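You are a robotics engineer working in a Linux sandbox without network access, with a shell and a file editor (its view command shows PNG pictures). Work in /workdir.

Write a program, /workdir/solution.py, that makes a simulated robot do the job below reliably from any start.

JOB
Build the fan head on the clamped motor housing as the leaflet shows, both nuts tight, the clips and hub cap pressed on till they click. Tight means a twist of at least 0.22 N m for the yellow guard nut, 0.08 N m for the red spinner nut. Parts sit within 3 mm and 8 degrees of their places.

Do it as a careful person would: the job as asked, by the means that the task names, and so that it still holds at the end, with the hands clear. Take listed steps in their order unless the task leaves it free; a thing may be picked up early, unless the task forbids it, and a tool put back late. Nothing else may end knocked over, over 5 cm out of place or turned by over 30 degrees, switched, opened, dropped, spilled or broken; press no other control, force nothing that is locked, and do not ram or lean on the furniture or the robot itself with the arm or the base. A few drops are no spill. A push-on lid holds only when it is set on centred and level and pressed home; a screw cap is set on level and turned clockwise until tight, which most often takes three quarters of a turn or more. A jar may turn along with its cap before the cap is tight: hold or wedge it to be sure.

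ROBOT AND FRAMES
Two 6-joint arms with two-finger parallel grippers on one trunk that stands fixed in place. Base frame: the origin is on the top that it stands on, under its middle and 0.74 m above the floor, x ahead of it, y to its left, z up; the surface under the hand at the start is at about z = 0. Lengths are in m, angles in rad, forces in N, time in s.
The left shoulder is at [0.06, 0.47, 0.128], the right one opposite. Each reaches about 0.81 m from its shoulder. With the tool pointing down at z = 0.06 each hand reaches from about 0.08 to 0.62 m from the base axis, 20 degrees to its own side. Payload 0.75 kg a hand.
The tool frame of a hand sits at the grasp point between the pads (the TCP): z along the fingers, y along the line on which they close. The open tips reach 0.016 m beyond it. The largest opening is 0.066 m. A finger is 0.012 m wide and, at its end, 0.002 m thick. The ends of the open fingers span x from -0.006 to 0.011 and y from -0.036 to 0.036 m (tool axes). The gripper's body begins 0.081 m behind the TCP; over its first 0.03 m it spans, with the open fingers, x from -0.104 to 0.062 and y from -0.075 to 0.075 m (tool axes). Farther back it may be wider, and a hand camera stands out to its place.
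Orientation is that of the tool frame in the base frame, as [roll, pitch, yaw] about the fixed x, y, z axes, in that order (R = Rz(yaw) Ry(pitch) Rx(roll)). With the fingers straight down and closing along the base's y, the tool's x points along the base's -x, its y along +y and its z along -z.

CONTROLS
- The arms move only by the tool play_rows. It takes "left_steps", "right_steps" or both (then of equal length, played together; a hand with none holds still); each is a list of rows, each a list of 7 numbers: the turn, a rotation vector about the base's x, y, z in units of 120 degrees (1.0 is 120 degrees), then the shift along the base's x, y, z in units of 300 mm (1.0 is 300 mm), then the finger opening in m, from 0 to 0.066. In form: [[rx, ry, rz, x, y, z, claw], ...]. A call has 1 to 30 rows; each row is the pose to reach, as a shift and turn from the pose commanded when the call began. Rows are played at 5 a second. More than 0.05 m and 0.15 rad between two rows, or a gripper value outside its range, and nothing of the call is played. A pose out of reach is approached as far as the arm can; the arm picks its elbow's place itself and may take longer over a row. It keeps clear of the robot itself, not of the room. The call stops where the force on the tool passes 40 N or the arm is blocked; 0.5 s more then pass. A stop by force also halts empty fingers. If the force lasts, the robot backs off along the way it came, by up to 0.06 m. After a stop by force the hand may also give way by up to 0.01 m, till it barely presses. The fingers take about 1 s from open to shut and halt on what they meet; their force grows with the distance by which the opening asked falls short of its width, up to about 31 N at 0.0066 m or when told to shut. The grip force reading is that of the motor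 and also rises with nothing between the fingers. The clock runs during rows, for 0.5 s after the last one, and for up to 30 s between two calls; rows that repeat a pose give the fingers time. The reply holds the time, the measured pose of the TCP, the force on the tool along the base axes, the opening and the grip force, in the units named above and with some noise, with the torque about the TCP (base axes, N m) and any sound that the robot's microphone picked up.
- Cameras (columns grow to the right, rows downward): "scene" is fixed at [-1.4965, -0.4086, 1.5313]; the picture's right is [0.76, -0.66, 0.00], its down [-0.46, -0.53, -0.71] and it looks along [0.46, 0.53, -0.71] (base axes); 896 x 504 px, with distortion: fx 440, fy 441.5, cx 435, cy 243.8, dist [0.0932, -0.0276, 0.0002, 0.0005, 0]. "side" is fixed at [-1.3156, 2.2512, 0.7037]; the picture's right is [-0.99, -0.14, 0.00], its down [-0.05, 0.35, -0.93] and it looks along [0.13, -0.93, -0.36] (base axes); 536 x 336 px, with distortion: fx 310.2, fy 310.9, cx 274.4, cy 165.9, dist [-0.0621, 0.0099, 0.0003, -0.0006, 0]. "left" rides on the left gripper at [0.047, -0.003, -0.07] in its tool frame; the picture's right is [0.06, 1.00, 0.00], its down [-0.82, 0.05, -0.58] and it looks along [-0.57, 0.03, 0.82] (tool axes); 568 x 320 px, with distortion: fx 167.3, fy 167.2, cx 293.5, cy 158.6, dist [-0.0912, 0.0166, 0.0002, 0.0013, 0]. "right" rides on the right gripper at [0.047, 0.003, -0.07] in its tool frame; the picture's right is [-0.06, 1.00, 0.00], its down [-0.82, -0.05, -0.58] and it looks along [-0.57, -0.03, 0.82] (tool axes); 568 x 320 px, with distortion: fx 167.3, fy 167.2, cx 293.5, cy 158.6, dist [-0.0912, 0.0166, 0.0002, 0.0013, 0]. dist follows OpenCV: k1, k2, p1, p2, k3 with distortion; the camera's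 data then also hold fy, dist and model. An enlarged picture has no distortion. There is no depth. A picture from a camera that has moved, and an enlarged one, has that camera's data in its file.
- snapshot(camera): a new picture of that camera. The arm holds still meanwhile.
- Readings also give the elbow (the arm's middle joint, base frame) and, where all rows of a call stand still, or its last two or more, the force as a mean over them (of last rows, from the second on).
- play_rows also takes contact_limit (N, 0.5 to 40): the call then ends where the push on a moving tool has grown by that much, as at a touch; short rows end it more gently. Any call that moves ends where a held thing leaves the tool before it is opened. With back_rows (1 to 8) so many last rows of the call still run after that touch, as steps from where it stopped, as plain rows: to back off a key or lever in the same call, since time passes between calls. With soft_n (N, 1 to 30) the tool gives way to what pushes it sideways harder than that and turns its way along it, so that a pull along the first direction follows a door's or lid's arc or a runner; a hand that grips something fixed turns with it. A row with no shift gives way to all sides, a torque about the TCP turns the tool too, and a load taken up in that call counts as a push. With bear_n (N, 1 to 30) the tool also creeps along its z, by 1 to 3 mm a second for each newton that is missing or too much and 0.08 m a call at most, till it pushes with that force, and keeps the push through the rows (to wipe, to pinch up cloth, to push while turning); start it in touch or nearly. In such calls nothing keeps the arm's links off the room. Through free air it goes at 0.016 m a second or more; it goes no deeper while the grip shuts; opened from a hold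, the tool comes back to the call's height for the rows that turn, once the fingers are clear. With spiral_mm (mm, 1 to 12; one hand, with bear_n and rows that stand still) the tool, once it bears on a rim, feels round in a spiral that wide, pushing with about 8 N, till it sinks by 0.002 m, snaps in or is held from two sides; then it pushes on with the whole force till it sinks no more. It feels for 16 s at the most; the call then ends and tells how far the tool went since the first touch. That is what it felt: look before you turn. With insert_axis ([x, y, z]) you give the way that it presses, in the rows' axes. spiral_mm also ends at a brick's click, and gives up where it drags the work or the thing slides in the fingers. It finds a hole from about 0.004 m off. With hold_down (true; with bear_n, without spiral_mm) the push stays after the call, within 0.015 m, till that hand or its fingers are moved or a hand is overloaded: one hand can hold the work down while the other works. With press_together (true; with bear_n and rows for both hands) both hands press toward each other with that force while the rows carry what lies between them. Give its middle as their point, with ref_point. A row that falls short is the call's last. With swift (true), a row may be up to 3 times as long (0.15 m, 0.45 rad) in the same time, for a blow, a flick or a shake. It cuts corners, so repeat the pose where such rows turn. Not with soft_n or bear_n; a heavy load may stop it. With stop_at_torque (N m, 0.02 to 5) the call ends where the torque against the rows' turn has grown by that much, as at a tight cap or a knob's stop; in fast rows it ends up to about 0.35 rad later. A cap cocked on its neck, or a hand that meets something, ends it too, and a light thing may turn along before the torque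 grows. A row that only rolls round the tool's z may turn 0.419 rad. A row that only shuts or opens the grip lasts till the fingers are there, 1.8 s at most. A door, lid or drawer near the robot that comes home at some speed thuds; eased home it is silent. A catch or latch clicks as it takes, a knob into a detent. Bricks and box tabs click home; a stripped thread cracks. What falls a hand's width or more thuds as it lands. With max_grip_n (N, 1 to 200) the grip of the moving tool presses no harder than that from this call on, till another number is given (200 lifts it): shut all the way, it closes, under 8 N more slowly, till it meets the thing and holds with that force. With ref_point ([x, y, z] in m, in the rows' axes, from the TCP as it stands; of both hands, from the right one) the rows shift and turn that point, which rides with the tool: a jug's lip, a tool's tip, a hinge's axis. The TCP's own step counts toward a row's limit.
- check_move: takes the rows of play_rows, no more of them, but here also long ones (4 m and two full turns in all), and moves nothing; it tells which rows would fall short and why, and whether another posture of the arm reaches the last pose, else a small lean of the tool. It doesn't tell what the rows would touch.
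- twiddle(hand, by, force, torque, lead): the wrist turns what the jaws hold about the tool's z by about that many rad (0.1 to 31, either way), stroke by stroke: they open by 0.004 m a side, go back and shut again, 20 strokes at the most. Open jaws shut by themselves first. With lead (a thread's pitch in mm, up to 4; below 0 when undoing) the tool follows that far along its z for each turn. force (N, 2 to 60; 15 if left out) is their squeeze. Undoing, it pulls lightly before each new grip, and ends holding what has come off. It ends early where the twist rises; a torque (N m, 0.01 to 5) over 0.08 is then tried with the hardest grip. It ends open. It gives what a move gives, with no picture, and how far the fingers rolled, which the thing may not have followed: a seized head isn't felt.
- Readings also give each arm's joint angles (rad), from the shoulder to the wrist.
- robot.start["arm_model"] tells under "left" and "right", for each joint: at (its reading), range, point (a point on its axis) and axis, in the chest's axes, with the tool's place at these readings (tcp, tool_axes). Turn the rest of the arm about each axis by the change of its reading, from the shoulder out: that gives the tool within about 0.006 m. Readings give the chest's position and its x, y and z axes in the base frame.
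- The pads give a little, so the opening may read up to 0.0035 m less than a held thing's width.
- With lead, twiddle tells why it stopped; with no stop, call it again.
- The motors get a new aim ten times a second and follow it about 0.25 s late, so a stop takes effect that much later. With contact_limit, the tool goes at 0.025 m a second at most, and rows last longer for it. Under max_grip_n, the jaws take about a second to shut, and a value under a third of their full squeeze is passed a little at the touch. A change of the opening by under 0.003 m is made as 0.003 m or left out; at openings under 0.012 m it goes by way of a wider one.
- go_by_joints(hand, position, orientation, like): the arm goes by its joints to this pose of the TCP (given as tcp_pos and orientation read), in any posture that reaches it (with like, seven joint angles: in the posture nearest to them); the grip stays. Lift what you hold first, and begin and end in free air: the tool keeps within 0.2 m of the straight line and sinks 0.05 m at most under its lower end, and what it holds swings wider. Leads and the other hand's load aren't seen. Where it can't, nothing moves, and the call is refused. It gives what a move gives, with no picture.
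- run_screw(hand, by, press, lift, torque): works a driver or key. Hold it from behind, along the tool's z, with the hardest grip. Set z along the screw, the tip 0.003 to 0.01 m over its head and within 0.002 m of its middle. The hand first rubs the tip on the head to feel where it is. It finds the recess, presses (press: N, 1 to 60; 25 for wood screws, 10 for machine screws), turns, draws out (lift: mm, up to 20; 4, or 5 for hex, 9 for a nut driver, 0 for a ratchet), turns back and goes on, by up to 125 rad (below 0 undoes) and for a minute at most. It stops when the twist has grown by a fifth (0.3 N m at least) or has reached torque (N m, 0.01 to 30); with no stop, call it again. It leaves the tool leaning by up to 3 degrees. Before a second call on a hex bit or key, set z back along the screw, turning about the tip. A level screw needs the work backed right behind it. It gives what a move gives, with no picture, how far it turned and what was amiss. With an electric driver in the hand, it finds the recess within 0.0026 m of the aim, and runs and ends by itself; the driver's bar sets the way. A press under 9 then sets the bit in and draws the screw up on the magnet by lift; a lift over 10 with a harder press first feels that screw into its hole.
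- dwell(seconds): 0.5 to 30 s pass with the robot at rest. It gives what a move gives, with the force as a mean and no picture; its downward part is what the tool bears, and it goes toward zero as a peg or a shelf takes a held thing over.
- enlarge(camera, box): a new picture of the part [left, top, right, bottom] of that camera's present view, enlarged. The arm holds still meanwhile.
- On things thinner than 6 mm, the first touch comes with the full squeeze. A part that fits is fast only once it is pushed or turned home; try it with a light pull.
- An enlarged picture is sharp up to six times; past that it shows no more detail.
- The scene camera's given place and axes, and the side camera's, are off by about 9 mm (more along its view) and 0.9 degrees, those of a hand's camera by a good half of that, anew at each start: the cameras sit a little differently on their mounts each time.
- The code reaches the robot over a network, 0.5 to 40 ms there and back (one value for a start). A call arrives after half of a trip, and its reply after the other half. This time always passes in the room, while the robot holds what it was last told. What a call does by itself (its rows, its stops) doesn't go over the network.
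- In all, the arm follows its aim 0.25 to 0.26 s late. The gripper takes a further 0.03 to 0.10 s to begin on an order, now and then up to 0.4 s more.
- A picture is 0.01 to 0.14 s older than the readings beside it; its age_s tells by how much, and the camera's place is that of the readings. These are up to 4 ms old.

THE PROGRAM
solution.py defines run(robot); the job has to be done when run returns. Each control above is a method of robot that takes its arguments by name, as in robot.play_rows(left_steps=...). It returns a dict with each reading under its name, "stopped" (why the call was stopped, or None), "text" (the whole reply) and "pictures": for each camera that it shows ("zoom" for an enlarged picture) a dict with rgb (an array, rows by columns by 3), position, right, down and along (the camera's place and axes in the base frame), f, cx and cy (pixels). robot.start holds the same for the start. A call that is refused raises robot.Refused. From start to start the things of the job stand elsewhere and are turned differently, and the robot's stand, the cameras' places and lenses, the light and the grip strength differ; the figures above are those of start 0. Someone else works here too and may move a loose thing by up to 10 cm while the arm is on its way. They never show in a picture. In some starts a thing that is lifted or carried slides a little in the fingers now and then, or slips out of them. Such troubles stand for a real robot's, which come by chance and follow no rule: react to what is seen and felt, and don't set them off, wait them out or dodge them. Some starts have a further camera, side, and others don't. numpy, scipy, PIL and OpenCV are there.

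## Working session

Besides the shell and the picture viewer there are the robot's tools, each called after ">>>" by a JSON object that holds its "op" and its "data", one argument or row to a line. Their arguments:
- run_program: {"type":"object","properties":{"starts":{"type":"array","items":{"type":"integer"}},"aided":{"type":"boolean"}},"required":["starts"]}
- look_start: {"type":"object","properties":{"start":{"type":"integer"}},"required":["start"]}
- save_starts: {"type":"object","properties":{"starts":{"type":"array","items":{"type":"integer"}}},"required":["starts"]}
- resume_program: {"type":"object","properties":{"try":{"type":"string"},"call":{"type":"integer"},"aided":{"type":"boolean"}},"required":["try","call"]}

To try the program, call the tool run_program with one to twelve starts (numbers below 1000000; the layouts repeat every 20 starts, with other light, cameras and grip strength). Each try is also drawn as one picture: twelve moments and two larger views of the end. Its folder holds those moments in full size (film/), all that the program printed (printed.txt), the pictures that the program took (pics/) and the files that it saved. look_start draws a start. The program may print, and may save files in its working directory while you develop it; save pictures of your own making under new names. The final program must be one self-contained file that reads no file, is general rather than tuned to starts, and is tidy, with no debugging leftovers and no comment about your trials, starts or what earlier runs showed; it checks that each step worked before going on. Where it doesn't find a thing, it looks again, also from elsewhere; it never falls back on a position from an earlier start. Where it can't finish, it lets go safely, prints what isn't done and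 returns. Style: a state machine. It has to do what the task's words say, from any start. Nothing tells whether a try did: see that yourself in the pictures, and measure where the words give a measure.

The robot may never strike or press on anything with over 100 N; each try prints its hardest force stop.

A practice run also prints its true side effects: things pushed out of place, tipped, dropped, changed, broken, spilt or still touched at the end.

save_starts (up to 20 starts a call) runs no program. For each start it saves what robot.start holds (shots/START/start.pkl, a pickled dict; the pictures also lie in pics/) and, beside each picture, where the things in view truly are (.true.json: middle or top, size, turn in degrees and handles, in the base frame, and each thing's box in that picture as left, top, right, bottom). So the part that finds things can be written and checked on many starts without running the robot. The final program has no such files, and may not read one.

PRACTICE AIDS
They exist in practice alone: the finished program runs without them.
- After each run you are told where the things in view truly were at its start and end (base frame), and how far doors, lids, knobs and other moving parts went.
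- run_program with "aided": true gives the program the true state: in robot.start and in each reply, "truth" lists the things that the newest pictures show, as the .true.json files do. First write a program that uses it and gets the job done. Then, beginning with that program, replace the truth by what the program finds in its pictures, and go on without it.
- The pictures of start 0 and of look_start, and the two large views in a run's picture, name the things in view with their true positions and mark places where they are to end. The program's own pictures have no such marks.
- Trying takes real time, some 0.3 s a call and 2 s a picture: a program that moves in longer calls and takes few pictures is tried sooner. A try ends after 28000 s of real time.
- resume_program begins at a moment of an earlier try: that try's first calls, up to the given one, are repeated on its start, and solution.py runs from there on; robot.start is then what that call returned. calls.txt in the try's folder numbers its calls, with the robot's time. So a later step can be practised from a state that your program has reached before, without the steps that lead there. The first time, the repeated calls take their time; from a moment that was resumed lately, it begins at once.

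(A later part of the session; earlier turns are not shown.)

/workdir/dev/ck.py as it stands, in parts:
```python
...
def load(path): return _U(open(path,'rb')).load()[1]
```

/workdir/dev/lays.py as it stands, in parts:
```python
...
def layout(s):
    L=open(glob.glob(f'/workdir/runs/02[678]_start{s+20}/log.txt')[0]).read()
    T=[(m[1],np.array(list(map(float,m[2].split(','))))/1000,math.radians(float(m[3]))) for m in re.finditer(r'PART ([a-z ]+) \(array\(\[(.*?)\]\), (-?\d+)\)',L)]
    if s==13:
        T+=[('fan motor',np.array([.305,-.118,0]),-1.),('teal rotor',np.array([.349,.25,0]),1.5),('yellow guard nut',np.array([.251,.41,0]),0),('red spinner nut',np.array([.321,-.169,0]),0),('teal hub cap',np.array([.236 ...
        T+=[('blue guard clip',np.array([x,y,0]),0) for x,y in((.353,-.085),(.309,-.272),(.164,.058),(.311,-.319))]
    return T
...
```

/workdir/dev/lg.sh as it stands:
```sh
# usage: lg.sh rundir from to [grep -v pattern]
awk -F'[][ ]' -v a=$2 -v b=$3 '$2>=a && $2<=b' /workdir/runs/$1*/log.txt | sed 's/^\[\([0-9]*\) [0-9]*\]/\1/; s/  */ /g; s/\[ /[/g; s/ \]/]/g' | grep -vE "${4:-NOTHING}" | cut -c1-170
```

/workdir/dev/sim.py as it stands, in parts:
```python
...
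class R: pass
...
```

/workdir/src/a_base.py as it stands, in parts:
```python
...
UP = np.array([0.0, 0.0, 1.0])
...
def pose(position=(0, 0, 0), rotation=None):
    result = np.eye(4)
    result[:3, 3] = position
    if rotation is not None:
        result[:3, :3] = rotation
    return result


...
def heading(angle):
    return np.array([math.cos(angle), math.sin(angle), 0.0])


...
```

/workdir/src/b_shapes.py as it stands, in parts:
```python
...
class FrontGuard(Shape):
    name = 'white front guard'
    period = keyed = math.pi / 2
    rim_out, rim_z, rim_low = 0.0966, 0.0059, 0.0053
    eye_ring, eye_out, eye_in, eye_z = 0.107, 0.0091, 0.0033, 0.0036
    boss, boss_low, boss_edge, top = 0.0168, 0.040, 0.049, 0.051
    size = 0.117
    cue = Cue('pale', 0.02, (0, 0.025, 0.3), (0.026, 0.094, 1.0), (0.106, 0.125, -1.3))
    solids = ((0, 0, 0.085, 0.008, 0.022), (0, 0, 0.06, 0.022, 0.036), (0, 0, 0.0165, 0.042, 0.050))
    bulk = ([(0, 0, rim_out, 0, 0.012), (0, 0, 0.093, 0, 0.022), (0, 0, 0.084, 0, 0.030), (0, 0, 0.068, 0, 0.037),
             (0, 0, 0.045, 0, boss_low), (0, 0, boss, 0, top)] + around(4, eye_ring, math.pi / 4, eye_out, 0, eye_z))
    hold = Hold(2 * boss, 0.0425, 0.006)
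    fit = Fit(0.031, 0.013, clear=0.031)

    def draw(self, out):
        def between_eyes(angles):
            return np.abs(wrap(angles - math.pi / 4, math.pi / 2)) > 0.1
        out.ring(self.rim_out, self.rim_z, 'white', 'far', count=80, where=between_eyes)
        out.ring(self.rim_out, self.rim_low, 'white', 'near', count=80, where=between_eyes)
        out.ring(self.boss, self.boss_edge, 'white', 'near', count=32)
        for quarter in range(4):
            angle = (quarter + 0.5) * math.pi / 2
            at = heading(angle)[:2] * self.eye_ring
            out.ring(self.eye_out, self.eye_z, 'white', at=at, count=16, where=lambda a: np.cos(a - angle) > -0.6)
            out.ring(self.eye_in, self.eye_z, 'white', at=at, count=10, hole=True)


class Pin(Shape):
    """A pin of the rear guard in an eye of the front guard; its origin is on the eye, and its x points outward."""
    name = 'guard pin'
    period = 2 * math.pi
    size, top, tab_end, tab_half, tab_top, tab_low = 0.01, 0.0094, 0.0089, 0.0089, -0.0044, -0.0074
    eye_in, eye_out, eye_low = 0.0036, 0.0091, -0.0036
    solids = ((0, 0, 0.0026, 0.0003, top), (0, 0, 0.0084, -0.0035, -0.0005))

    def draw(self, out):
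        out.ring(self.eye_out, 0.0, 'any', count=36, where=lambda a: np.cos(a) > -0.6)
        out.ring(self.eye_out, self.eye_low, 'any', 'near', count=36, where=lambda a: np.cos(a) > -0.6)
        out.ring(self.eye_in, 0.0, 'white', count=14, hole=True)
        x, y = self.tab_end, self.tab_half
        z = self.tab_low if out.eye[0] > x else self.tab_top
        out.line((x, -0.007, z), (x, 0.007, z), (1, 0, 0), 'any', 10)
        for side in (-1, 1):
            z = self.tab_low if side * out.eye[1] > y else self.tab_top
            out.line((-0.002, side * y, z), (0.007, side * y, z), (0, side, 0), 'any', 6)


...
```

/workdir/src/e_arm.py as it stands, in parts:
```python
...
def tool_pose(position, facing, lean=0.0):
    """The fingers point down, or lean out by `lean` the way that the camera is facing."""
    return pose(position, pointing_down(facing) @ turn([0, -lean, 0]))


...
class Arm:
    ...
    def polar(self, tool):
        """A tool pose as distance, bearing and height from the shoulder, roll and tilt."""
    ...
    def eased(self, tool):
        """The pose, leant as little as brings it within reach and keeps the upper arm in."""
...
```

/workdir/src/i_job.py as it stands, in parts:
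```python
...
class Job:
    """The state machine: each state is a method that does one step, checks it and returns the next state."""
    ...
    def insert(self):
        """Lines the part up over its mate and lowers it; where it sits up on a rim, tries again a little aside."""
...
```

View /workdir/dev/a.png

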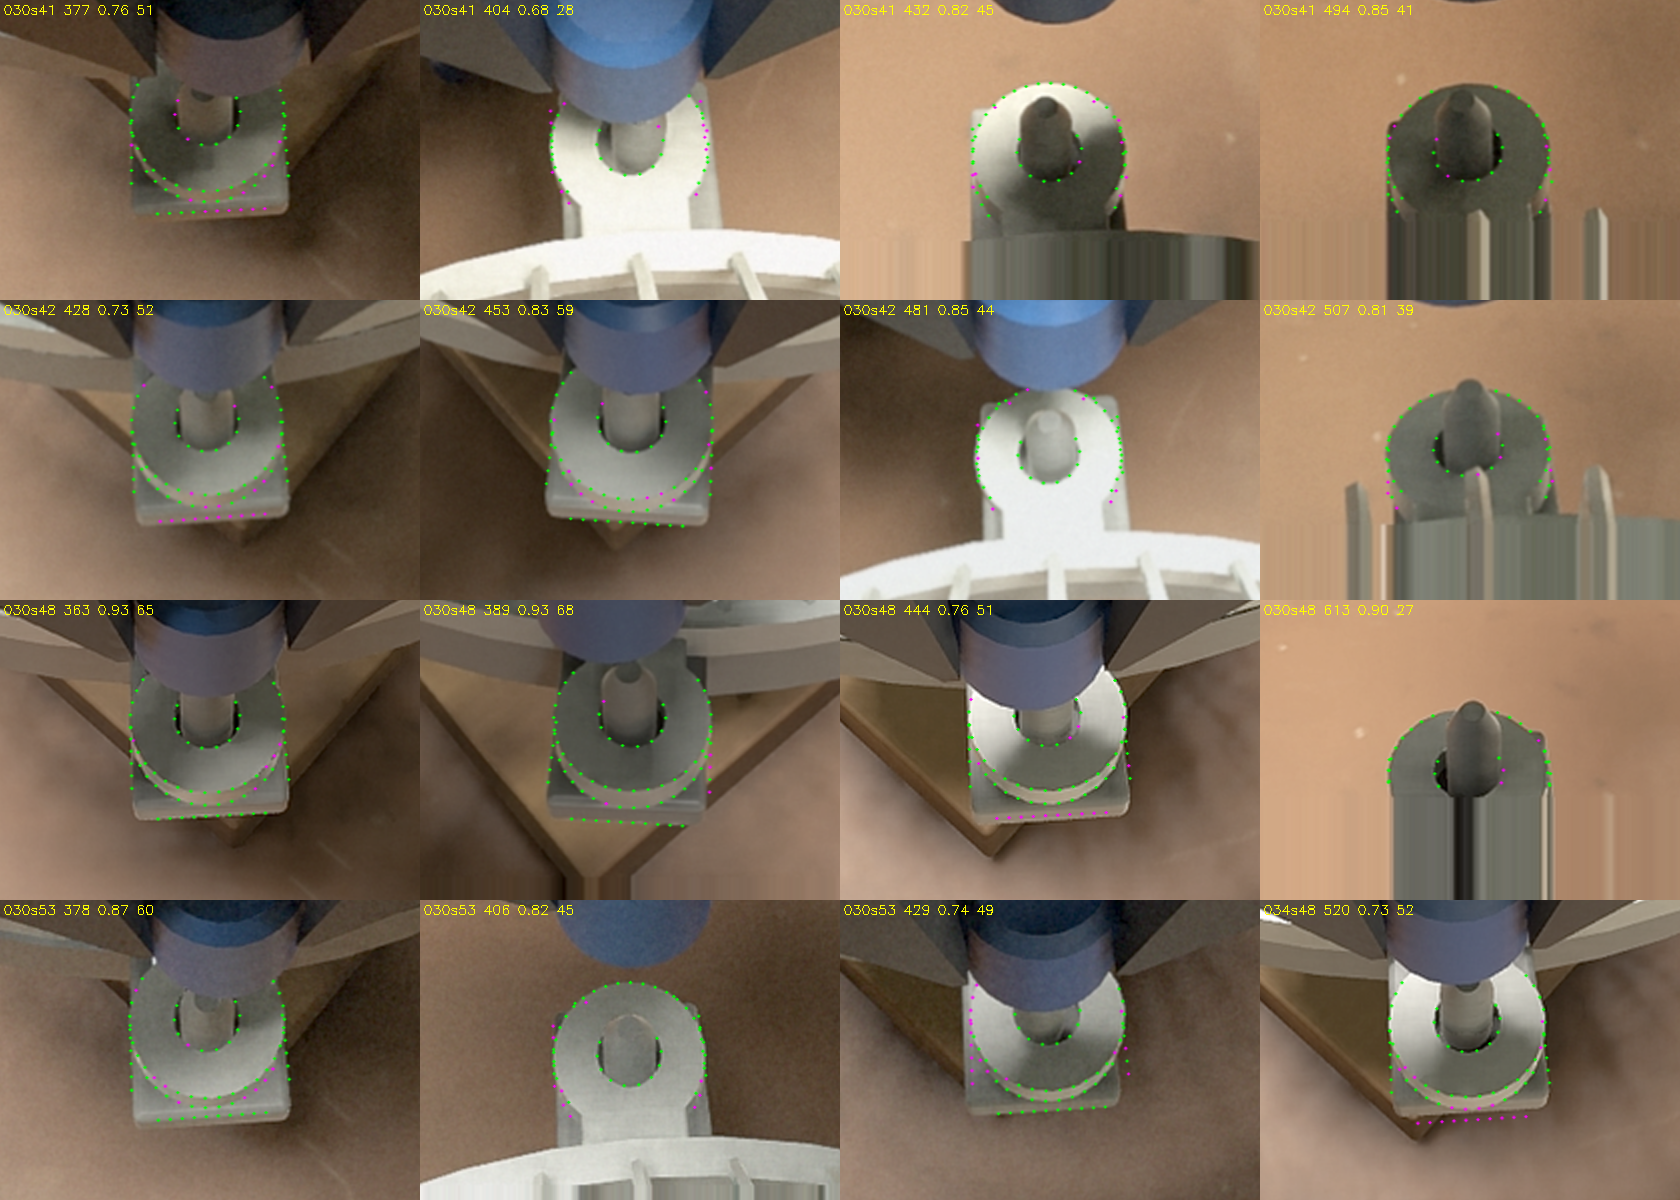

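```bash
cd /workdir; python3 - <<'E'
p='/workdir/src/b_shapes.py';s=open(p).read()
s=s.replace("0.01, 0.0094, 0.0089, 0.0089, -0.0044, -0.0074","0.01, 0.0094, 0.009, 0.0091, -0.0048, -0.0078").replace("eye_in, eye_out, eye_low = 0.0036, 0.0091, -0.0036","eye_in, eye_out, eye_low = 0.0038, 0.009, -0.004")
s=s.replace("eye_ring, eye_out, eye_in, eye_z = 0.107, 0.0091, 0.0033, 0.0036","eye_ring, eye_out, eye_in, eye_z = 0.107, 0.009, 0.0036, 0.0036")
open(p,'w').write(s)
E
for r in 030_start48 030_start41 030_start42 030_start53; do echo $r; awk '/STATE press/{p=1} /STATE release/{if(p)print ""; p=0} p&&/push/{printf "%s:%s F%s %s| ", $4,$6,$(NF-2),$(NF-3)}' runs/$r/log.txt; done; sh dev/lg.sh 030_start48 352 380; cat dev/x5.py | head -50
```

```text
030_start48
8:4.1 F3.4] 7.5| 12:1.5 F8.8] 9.| 16:0.8 F20.5] 13.2| 20:-1.8 Fsnap 18.1]| 0:-1.7 Fsnap ]| 
8:5.2 F5.5] -4.2| 12:3.7 F9.9] -8.2| 16:1.6 F12.8] -7.6| 20:0.6 F22.2] -18.2| 0:0.7 F-3.5] 3.| 
8:1.1 F7.9] -6.1| 12:1.0 F12.6] -4.5| 16:-0.1 Fsnap 20.5]| 0:0.0 Fsnap 0.2]| 
8:6.0 F8.1] 7.5| 12:5.9 F8.7] 4.2| 16:0.9 F5.8] -5.| 20:-1.1 F22.9] 16.5| 0:-0.5 F0.2] 4.7| 
8:1.1 F5.1] 4.6| 12:0.9 F10.1] 3.3| 16:0.4 F21.1] 15.| 20:-3.3 F22.7] 14.9| 0:-2.8 F3.1] 8.9| 
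8:0.9 F10.9] 9.8| 12:0.9 F13.3] 7.4| 16:0.5 F16.2] 6.| 20:-0.0 F20.1] 8.3| 0:0.6 F0.6] 0.8| 
8:0.9 F15.9] 12.7| 12:1.1 F13.6] 6.1| 16:0.9 F19.9] 11.7| 20:-0.4 F23.5] 12.7| 0:0.1 F0.3] -5.2| 
8:-0.4 F14.3] 16.2| 12:-0.6 F16.7] 14.7| 16:-0.9 F21.7] 17.4| 20:-3.2 F21.2] 17.9| 0:-2.9 F-0.4] -4.7| 
8:1.0 F2.3] 3.5| 12:-0.4 F17.7] 22.5| 16:-1.9 F-4.5] -8.6| 0:-1.7 F-3.8] -8.2| 
8:0.1 F10.5] -11.2| 12:-1.3 Fsnap 17.4]| 0:-1.2 Fsnap 3.3]| 
8:1.3 F4.4] 4.7| 12:0.1 F16.5] 18.5| 16:-2.0 Fsnap 10.1]| 0:-1.8 Fsnap ]| 
030_start41
8:1.6 F7.1] 2.9| 12:1.4 F16.7] 7.7| 16:0.3 Fsnap 19.7]| 0:0.2 Fsnap 4.6]| 
8:2.0 F6.5] 6.6| 12:1.8 F16.4] 8.8| 16:1.6 F16.2] 2.9| 20:0.6 Fsnap 22.4]| 0:0.5 Fsnap ]| 
8:6.2 F7.5] 4.6| 12:1.6 F] 6.| 16:0.7 F19.1] 14.2| 20:-0.6 F20.1] 10.4| 0:0.4 F-2.9] -6.7| 
8:1.2 F10.9] -7.5| 12:1.1 F17.1] -11.9| 16:0.9 F19.9] -13.5| 20:-0.1 Fsnap 20.5]| 0:0.1 Fsnap 6.4]| 
8:2.2 F6.9] 14.8| 12:0.1 F15.3] 19.7| 16:-2.8 Fsnap ]| 0:-2.9 Fsnap -1.7]| 
8:0.7 F15.3] 6.4| 12:0.2 F16.5] 3.3| 16:-1.2 Fsnap 16.5]| 0:-1.1 Fsnap -10.9]| 
030_start42
8:3.8 F3.9] 2.5| 12:1.5 F14.2] 9.| 16:1.6 F14.9] 4.9| 20:0.3 Fsnap 21.9]| 0:0.4 Fsnap -9.1]| 
8:7.4 F3.6] -3.| 12:3.0 F4.6] -3.6| 16:1.3 F19.6] -12.9| 20:0.0 Fsnap 18.7]| 0:-0.3 Fsnap 1.9]| 
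8:6.4 F-2.4] -11.8| 12:1.6 F0.2] -11.5| 16:1.3 F17.4] 2.7| 20:0.3 Fsnap 20.1]| 0:0.4 Fsnap -13.3]| 
8:-0.4 F] 12.| 12:-2.3 F18.3] 26.2| 16:-3.1 F12.8] 9.6| 20:-2.8 F6.5] 11.2| 0:-2.7 F5.1] 10.4| 
030_start53
8:3.0 F3.8] 6.7| 12:1.5 F10.5] 13.8| 16:0.0 Fsnap 18.9]| 0:0.1 Fsnap -0.5]| 
8:0.9 F10.4] 12.9| 12:0.8 F] 14.| 16:0.1 F10.5] 1.4| 20:-0.9 Fsnap 1.3]| 0:-1.0 Fsnap 0.8]| 
8:4.7 F5.6] 1.6| 12:1.0 F4.9] -1.4| 16:-0.2 Fsnap ]| 0:-0.1 Fsnap ]| 
352 look white front guard 0.85 n 88/143 moved [0.9 0.6 -0.4 0.8 0.3 1.3]
352 HOME white front guard [0.5 0.6 -0.2] [1.7 -0.]
352 STATE choose 
352 MOVE blue guard clip right effort 1.4 from [480.9 -416.2 -0.] to seat lean 0.00
352 STATE approach blue guard clip
354 look blue guard clip 0.82 n 63/77 moved [-0.1 -1.1 -0.1 -0.7 -0.2 -0.1]
355 glide miss [-0. -0.3 1.1] [-0.2 0.2 -5.3] F [4.1 0.3 -0.8] w 26.6
356 look blue guard clip 0.79 n 61/77 moved [0.1 -0.3 0. -0. -0.1 -0.1]
356 STATE grasp blue guard clip
357 glide miss [-0.2 0.6 0.8] [-4.1 2.1 0.9] F [1.8 0.9 -1.6] w 26.6
358 fingers 14.1
359 regard blue guard clip 0.89 0.87 n 54/78 moved [0.1 -0.4 -0. 0. 1.3 0.1]
359 held [3. -0. 21.] [0.6 -1. -1000.]
359 STATE lift blue guard clip
360 glide miss [1.1 0.6 0.2] [-0.9 -0.4 4.8] F [6.6 0.3 -1.2] w 14.1
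361 regard blue guard clip 0.85 0.85 n 52/78 moved [-0. -0. 0. -0.5 0.6 0.]
361 held [3.1 -0.1 21.] [-0. -0.4 -1000.]
361 STATE carry blue guard clip
363 regard blue guard clip 0.74 0.72 n 45/78 moved [0. 0. -0. 0. 0.4 0.]
363 held [3. -0. 21.] [-0.5 -0.5 -1000.]
363 STATE insert blue guard clip
364 glide h 14.6 miss [0.1 -0.3 0.6] [0.4 -2.7 -0.9] F [-2.3 -2.2 -3.4] w 14.1
365 regard blue guard clip 0.74 0.70 n 45/78 moved [-0. -0. -0. -0.2 0.9 0.]
366 look white front guard 0.50 n 14/112 moved [-0.1 0.1 0.2 -1.4 -0. -1.7]
366 trim h 14.6 miss [0.2 -0.3 0.] [0.6 -1.8 -0.9] F [-2.3 -2.2 -3.4]
367 glide h 10.2 miss [-0.1 0.1 1.1] [2.2 -4.5 4.9] F [-1.7 -3.2 -2.] w 14.1
368 glide h 5.4 miss [0.4 -0.5 0.6] [-2.8 -0. 6.2] F [-0.9 -2.4 -2.3] w 14.1
368 STATE press blue guard clip
369 push 8 h 4.1 F [2.1 7.5 3.4] w 14.1
370 push 12 h 1.5 F [3. 9. 8.8] w 14.1
371 push 16 h 0.8 F [4.4 13.2 20.5] w 14.1
372 REPLY play_rows None snap []
372 push 20 h -1.8 F [5.4 12.6 18.1] snap w 14.1
373 push 0 h -1.7 F [-3.5 -4.4 -6.] snap w 14.1
373 STATE release blue guard clip
374 fingers 23.2
375 glide miss [0.2 0.9 -0.5] [-3. -2.9 1.7] F [3.4 4.5 0.5] w 23.2
375 STATE verify blue guard clip
376 look blue guard clip 0.84 n 66/79 moved [0.4 -2.2 0.6 0.2 3.9 2.8]
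376 HOME blue guard clip [1.3 -0.8 0.4] [3.7 3.8]
376 STATE choose 
376 MOVE blue guard clip left effort 1.9 from [140.5 -81.3 -0.1] to seat lean -0.15
376 STATE approach blue guard clip
379 look blue guard clip 0.94 n 74/79 moved [-0.1 -1.1 0.3 -0.3 0.1 -0.3]
380 glide miss [1. 0.8 1.8] [-0.4 4.6 1.1] F [0. 0.8 0.3] w 27.0

def press(j):
    STATE[0] = 'press'
    j.arm.push(8); j.arm.push(12); j.arm.push(0); j.fastened = False
    return j.release
Job.press = press
V = dict(n9=(0.3, 0.0087), n6=(0.3, 0.006), n3=(0.3, 0.0035), f1=(-0.3, -0.001), f4=(-0.3, -0.004), f2=(-0.3, 0.0015), flat=(0, 0.004))
ORDER = ['n9 n6 n3 flat', 'f1 f4 f2 flat', 'flat flat', 'f1 f2 f4 n6']
def tamp(self):
    arm, shape = self.arm, self.part.shape
    for name in ORDER.pop(0).split():
        lean, x = V[name]; log('VAR', name)
        tips = np.array([x, 0, Fingers.tip]); top = self.part.thing.position + UP * shape.top
        opts = []
        for f in np.arange(24) * math.pi / 12:
            t = tool_pose((0, 0, 0), f, lean); t[:3, 3] = top - apply(t, tips)
            opts.append((arm.strain(raised(t, 0.015)) + 0.3 * wrap(f - yaw_of(arm.tool) - math.pi) ** 2, t))
        goal = min(opts, key=RATING)[1]
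        arm.set_fingers(0.023)
        arm.glide(raised(goal, 0.012))
        self.eyes.look(arm, self.part); goal = pose(self.part.thing.position + UP * shape.top - top) @ goal
        arm.set_fingers(0.005)
        arm.glide(raised(goal, 0.005))
        arm.trim(goal, tips, 0.0005)
        arm.feel_down(raised(goal, -0.002))
        arm.heard = ''
        for n in (12, 15, 18, 21, 24):
            if not arm.push(n) or 'snap' in arm.heard: break
        arm.push(0)
        arm.glide(arm.eased(raised(arm.tool, 0.016)))
        if 'snap' in arm.heard: break
    self.fastened = True
    self.bench.mate(self.part, self.target)
    arm.set_fingers(shape.hold.opening)
    return self.verify
Job.tamp = tamp
```

```bash
cd /workdir; cat dev/lays.py | head -30; cat dev/sim.py; cat dev/simall.sh
```

```text
import glob,re,numpy as np,math,sys,json
def layout(s):
    L=open(glob.glob(f'/workdir/runs/02[678]_start{s+20}/log.txt')[0]).read()
    T=[(m[1],np.array(list(map(float,m[2].split(','))))/1000,math.radians(float(m[3]))) for m in re.finditer(r'PART ([a-z ]+) \(array\(\[(.*?)\]\), (-?\d+)\)',L)]
    if s==13:
        T+=[('fan motor',np.array([.305,-.118,0]),-1.),('teal rotor',np.array([.349,.25,0]),1.5),('yellow guard nut',np.array([.251,.41,0]),0),('red spinner nut',np.array([.321,-.169,0]),0),('teal hub cap',np.array([.236,-.299,0]),0)]
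        T+=[('blue guard clip',np.array([x,y,0]),0) for x,y in((.353,-.085),(.309,-.272),(.164,.058),(.311,-.319))]
    return T
if __name__=='__main__':
    import cv2
    G=np.full((4*270,5*360,3),255,np.uint8)
    col={'fan motor':(0,0,0),'grey rear guard':(120,120,120),'teal rotor':(160,160,0),'white front guard':(200,100,200),'yellow guard nut':(0,200,230),'red spinner nut':(0,0,255),'teal hub cap':(0,130,0),'blue guard clip':(255,0,0)}
    R={'fan motor':.014,'grey rear guard':.097,'teal rotor':.078,'white front guard':.097,'yellow guard nut':.026,'red spinner nut':.012,'teal hub cap':.021,'blue guard clip':.008}
    for s in range(20):
        T=layout(s); ox,oy=s%5*360+180,s//5*270+235; P=lambda x,y:(int(ox-y*330),int(oy-x*330))
        cv2.putText(G,str(s),(ox-160,oy-210),0,0.6,(0,0,0))
        for sg in(1,-1):
            cv2.circle(G,P(.06,.47*sg),4,(0,0,0),-1);cv2.ellipse(G,P(.06,.47*sg),(int(.553*330),)*2,0,270 if sg==1 else 180,360 if sg==1 else 270,(200,200,200))
        cv2.circle(G,P(0,0),10,(0,0,0))
        for n,p,yaw in T:
            x,y,_=p
            if n in col: cv2.circle(G,P(x,y),max(2,int(R[n]*330)),col[n],-1 if R[n]<.05 else 1)
            else:
                h='hous' in n
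                b=cv2.boxPoints(((x,y),(.12,.14),math.degrees(yaw)) if h else ((x+.096,y),(.193,.42),0));cv2.polylines(G,[np.array([P(*q) for q in b])],True,(0,90,160))
                if h: cv2.circle(G,P(x,y),int(.117*330),(0,90,160)); print(s,len(T),np.round(p,3),round(math.degrees(yaw)),end='; ')
    cv2.imwrite('/workdir/dev/a.png',G)
"""ideal offline run of the state machine: geometry only"""
import sys,glob,pickle,time,math;sys.path.insert(0,'/workdir/dev')
for _f in sorted(glob.glob('/workdir/src/*.py')): exec(compile(open(_f).read(),_f,'exec'),globals())
from lays import layout
class R: pass
def simulate(s,seed=None,verbose=False):
    robot=R();robot.Refused=KeyError;robot.start=pickle.load(open(f'/workdir/shots/{s}/start.pkl','rb'));J=Job(robot);B=J.bench
    T=layout(s);rng=np.random.default_rng(seed);true={};out=[];low=[1,None]
    for p in B.parts:
        i=[k for k,t in enumerate(T) if t[0]==p.shape.name][0];_,pos,yaw=T.pop(i);true[p]=level_pose(pos[0],pos[1],0,yaw)
    def free(p,f):
        ring=np.array([heading(a)*p.shape.size*r+UP*.005 for a in np.arange(0,6.28,.3) for r in(0,.5,1)])
        return clearance(apply(f,ring),[Obstacle(Stand(),np.eye(4))]+[Obstacle(q.shape,true[q]) for q in true if q is not p])>.01
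    for p in J.parts:
        dup=p.shape.name.endswith('clip') and not free(p,true[p])
        if dup or (seed is not None and rng.random()<.3):
            for k in range(200):
                f=level_pose(*(true[p][:2,3]+rng.uniform(-.07,.07,2)),0,rng.uniform(-3,3))
                if free(p,f): true[p]=f;break
    state=['']
    def track(a,path,opening=None,free=True):
        if opening is not None and not a.held: a.width=opening
        for q in path:
            lim=a.chain.limits
            if (q<lim[:,0]+.02).any() or (q>lim[:,1]-.02).any(): out.append('LIMIT%s:%s'%(np.flatnonzero((q<lim[:,0]+.02)|(q>lim[:,1]-.02)),state[0]));break
        if sys._getframe(2).f_code.co_name=='travel' or state[0] in('lift','approach'):
            obs=[Obstacle(Stand(),np.eye(4))]+[Obstacle(p.shape,p.thing.frame if p.thing else true[p]) for p in B.parts if not(J.move and J.move.part is p and state[0]!='choose')]
            for q in path[1:]:
                g=clearance(apply(a.calibration.tool(q),B.hull(a)),obs)
                if g<low[0]: low[:]=g,(state[0],J.move and J.move.part.shape.name.split()[-1])
        a.angles=path[-1];a.lens.angles=a.angles;return True
    def fingers(a,o): a.opening=o;a.width=o or J.part.shape.hold.width
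    def search(e,parts):
        miss=[p for p in parts if p.thing is None]
        if miss:
            for arm,tool in list(e.lookouts(miss[0].last_seen))[:8 if seed is None else 1]:
                B.make_way(arm);B.travel(arm,tool,opening=arm.OPEN)
                for p in miss:
                    if p.thing is None: B.put(p,true[p])
    def regard(e,a,*c):
        if state[0]=='lift' and a.held.shape.hold.out:
            h=a.held;sg=np.sign(h.in_tool[1,3]);h.in_camera=inverse(a.calibration.mount)@pose((0,0,.012))@pose(rotation=turn([sg*.22,0,0]))@pose((0,0,-.012))@h.in_tool
        return True
    def done(j): j.fastened=True;j.arm.glide(j.aim(0));return j.release
    Arm.track=track;Arm.set_fingers=fingers;Arm.push=lambda a,f:True;Eyes.look=lambda e,a,p:True;Eyes.look_at_fingers=lambda e,a:True;Eyes.search=search;Eyes.regard=regard;Job.fasten=done
    st=J.survey;t=time.process_time();slow=0
    while st:
        state[0]=st.__name__;t1=time.process_time()
        try:
            st=st()
            if state[0]=='choose' and J.move and st==J.approach:
                m=J.move;n=m.part.shape.name.split();out.append('%s%s%s%.0f%s'%(n[-1][:3],n[0][0] if n[-1] in('nut','guard') else '',m.arm.side[0].upper(),m.effort,'' if m.station.seat else '>(%.0f,%.0f)'%tuple(m.station.frame[:2,3]*100)))
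            if state[0]=='release': true[J.part]=J.part.thing.frame
        except Trouble as e:
            out.append('TROUBLE[%s: %s]'%(state[0],e))
            if verbose: raise
            J.attempts+=1
            if J.attempts>2: break
            st=J.recover
        slow=max(slow,time.process_time()-t1)
    print(s,' '.join(out),'| gap %.0f'%(low[0]*1e3),low[1],'cpu %.0f/%.0f'%(time.process_time()-t,slow),flush=True)
    return J
if __name__=='__main__':
    import io,contextlib
    seed=int(sys.argv[2]) if len(sys.argv)>2 else None
    for s in eval(sys.argv[1]): simulate(s,seed and seed*100+s)
cd /workdir; (python3 dev/sim.py "range(0,20,2)" $1 > dev/o1.txt 2>&1 & python3 dev/sim.py "range(1,20,2)" $1 > dev/o2.txt 2>&1; wait); cat dev/o1.txt dev/o2.txt | grep -v "is built" | sort -n | cut -c1-420
```

```bash
cd /workdir; cat > dev/t.py <<'E'
import sys;sys.path.insert(0,'/workdir/dev')
from sim import *
for s in range(20):
    robot=R();robot.Refused=KeyError;robot.start=pickle.load(open(f'/workdir/shots/{s}/start.pkl','rb'));J=Job(robot)
    _,p,yaw=[t for t in layout(s) if 'hous' in t[0]][0];o=[]
    for q in range(5):
        top=np.r_[p[:2],0]+(heading(yaw+(q+.5)*math.pi/2)*.107+UP*(.120+.016) if q<4 else UP*(.157+.016))
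        l=[]
        for a in J.bench.arms:
            t=a.eased(tool_pose(top,a.polar(pose(top))[1]));l.append(math.acos(-t[2,2]))
        o.append('%.2f'%min(l))
    print(s,np.round(p[:2]*1e3),o)
E
python3 dev/t.py
```

```text
0 [255. -20.] ['0.00', '0.00', '0.00', '0.00', '0.00']
1 [311. -14.] ['0.00', '0.00', '0.00', '0.00', '0.00']
2 [369. -23.] ['0.00', '0.00', '0.06', '0.00', '0.01']
3 [305.  30.] ['0.00', '0.00', '0.00', '0.00', '0.00']
4 [318.  30.] ['0.00', '0.00', '0.00', '0.00', '0.00']
5 [259.  31.] ['0.00', '0.00', '0.00', '0.00', '0.00']
6 [305.  37.] ['0.00', '0.00', '0.00', '0.00', '0.00']
7 [307. -22.] ['0.00', '0.00', '0.00', '0.00', '0.00']
8 [362. -22.] ['0.02', '0.00', '0.00', '0.00', '0.00']
9 [260. -21.] ['0.00', '0.00', '0.00', '0.00', '0.00']
10 [304.  30.] ['0.00', '0.00', '0.00', '0.00', '0.00']
11 [352. -21.] ['0.00', '0.00', '0.00', '0.00', '0.00']
12 [312. -18.] ['0.00', '0.00', '0.00', '0.00', '0.00']
13 [172. -19.] ['0.00', '0.00', '0.00', '0.00', '0.00']
14 [366. -22.] ['0.04', '0.00', '0.00', '0.00', '0.00']
15 [314.  30.] ['0.00', '0.00', '0.00', '0.00', '0.00']
16 [260. -21.] ['0.00', '0.00', '0.00', '0.00', '0.00']
17 [214. -71.] ['0.00', '0.00', '0.00', '0.00', '0.00']
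18 [309.  32.] ['0.00', '0.00', '0.00', '0.00', '0.00']
19 [315.  26.] ['0.00', '0.00', '0.00', '0.00', '0.00']
```

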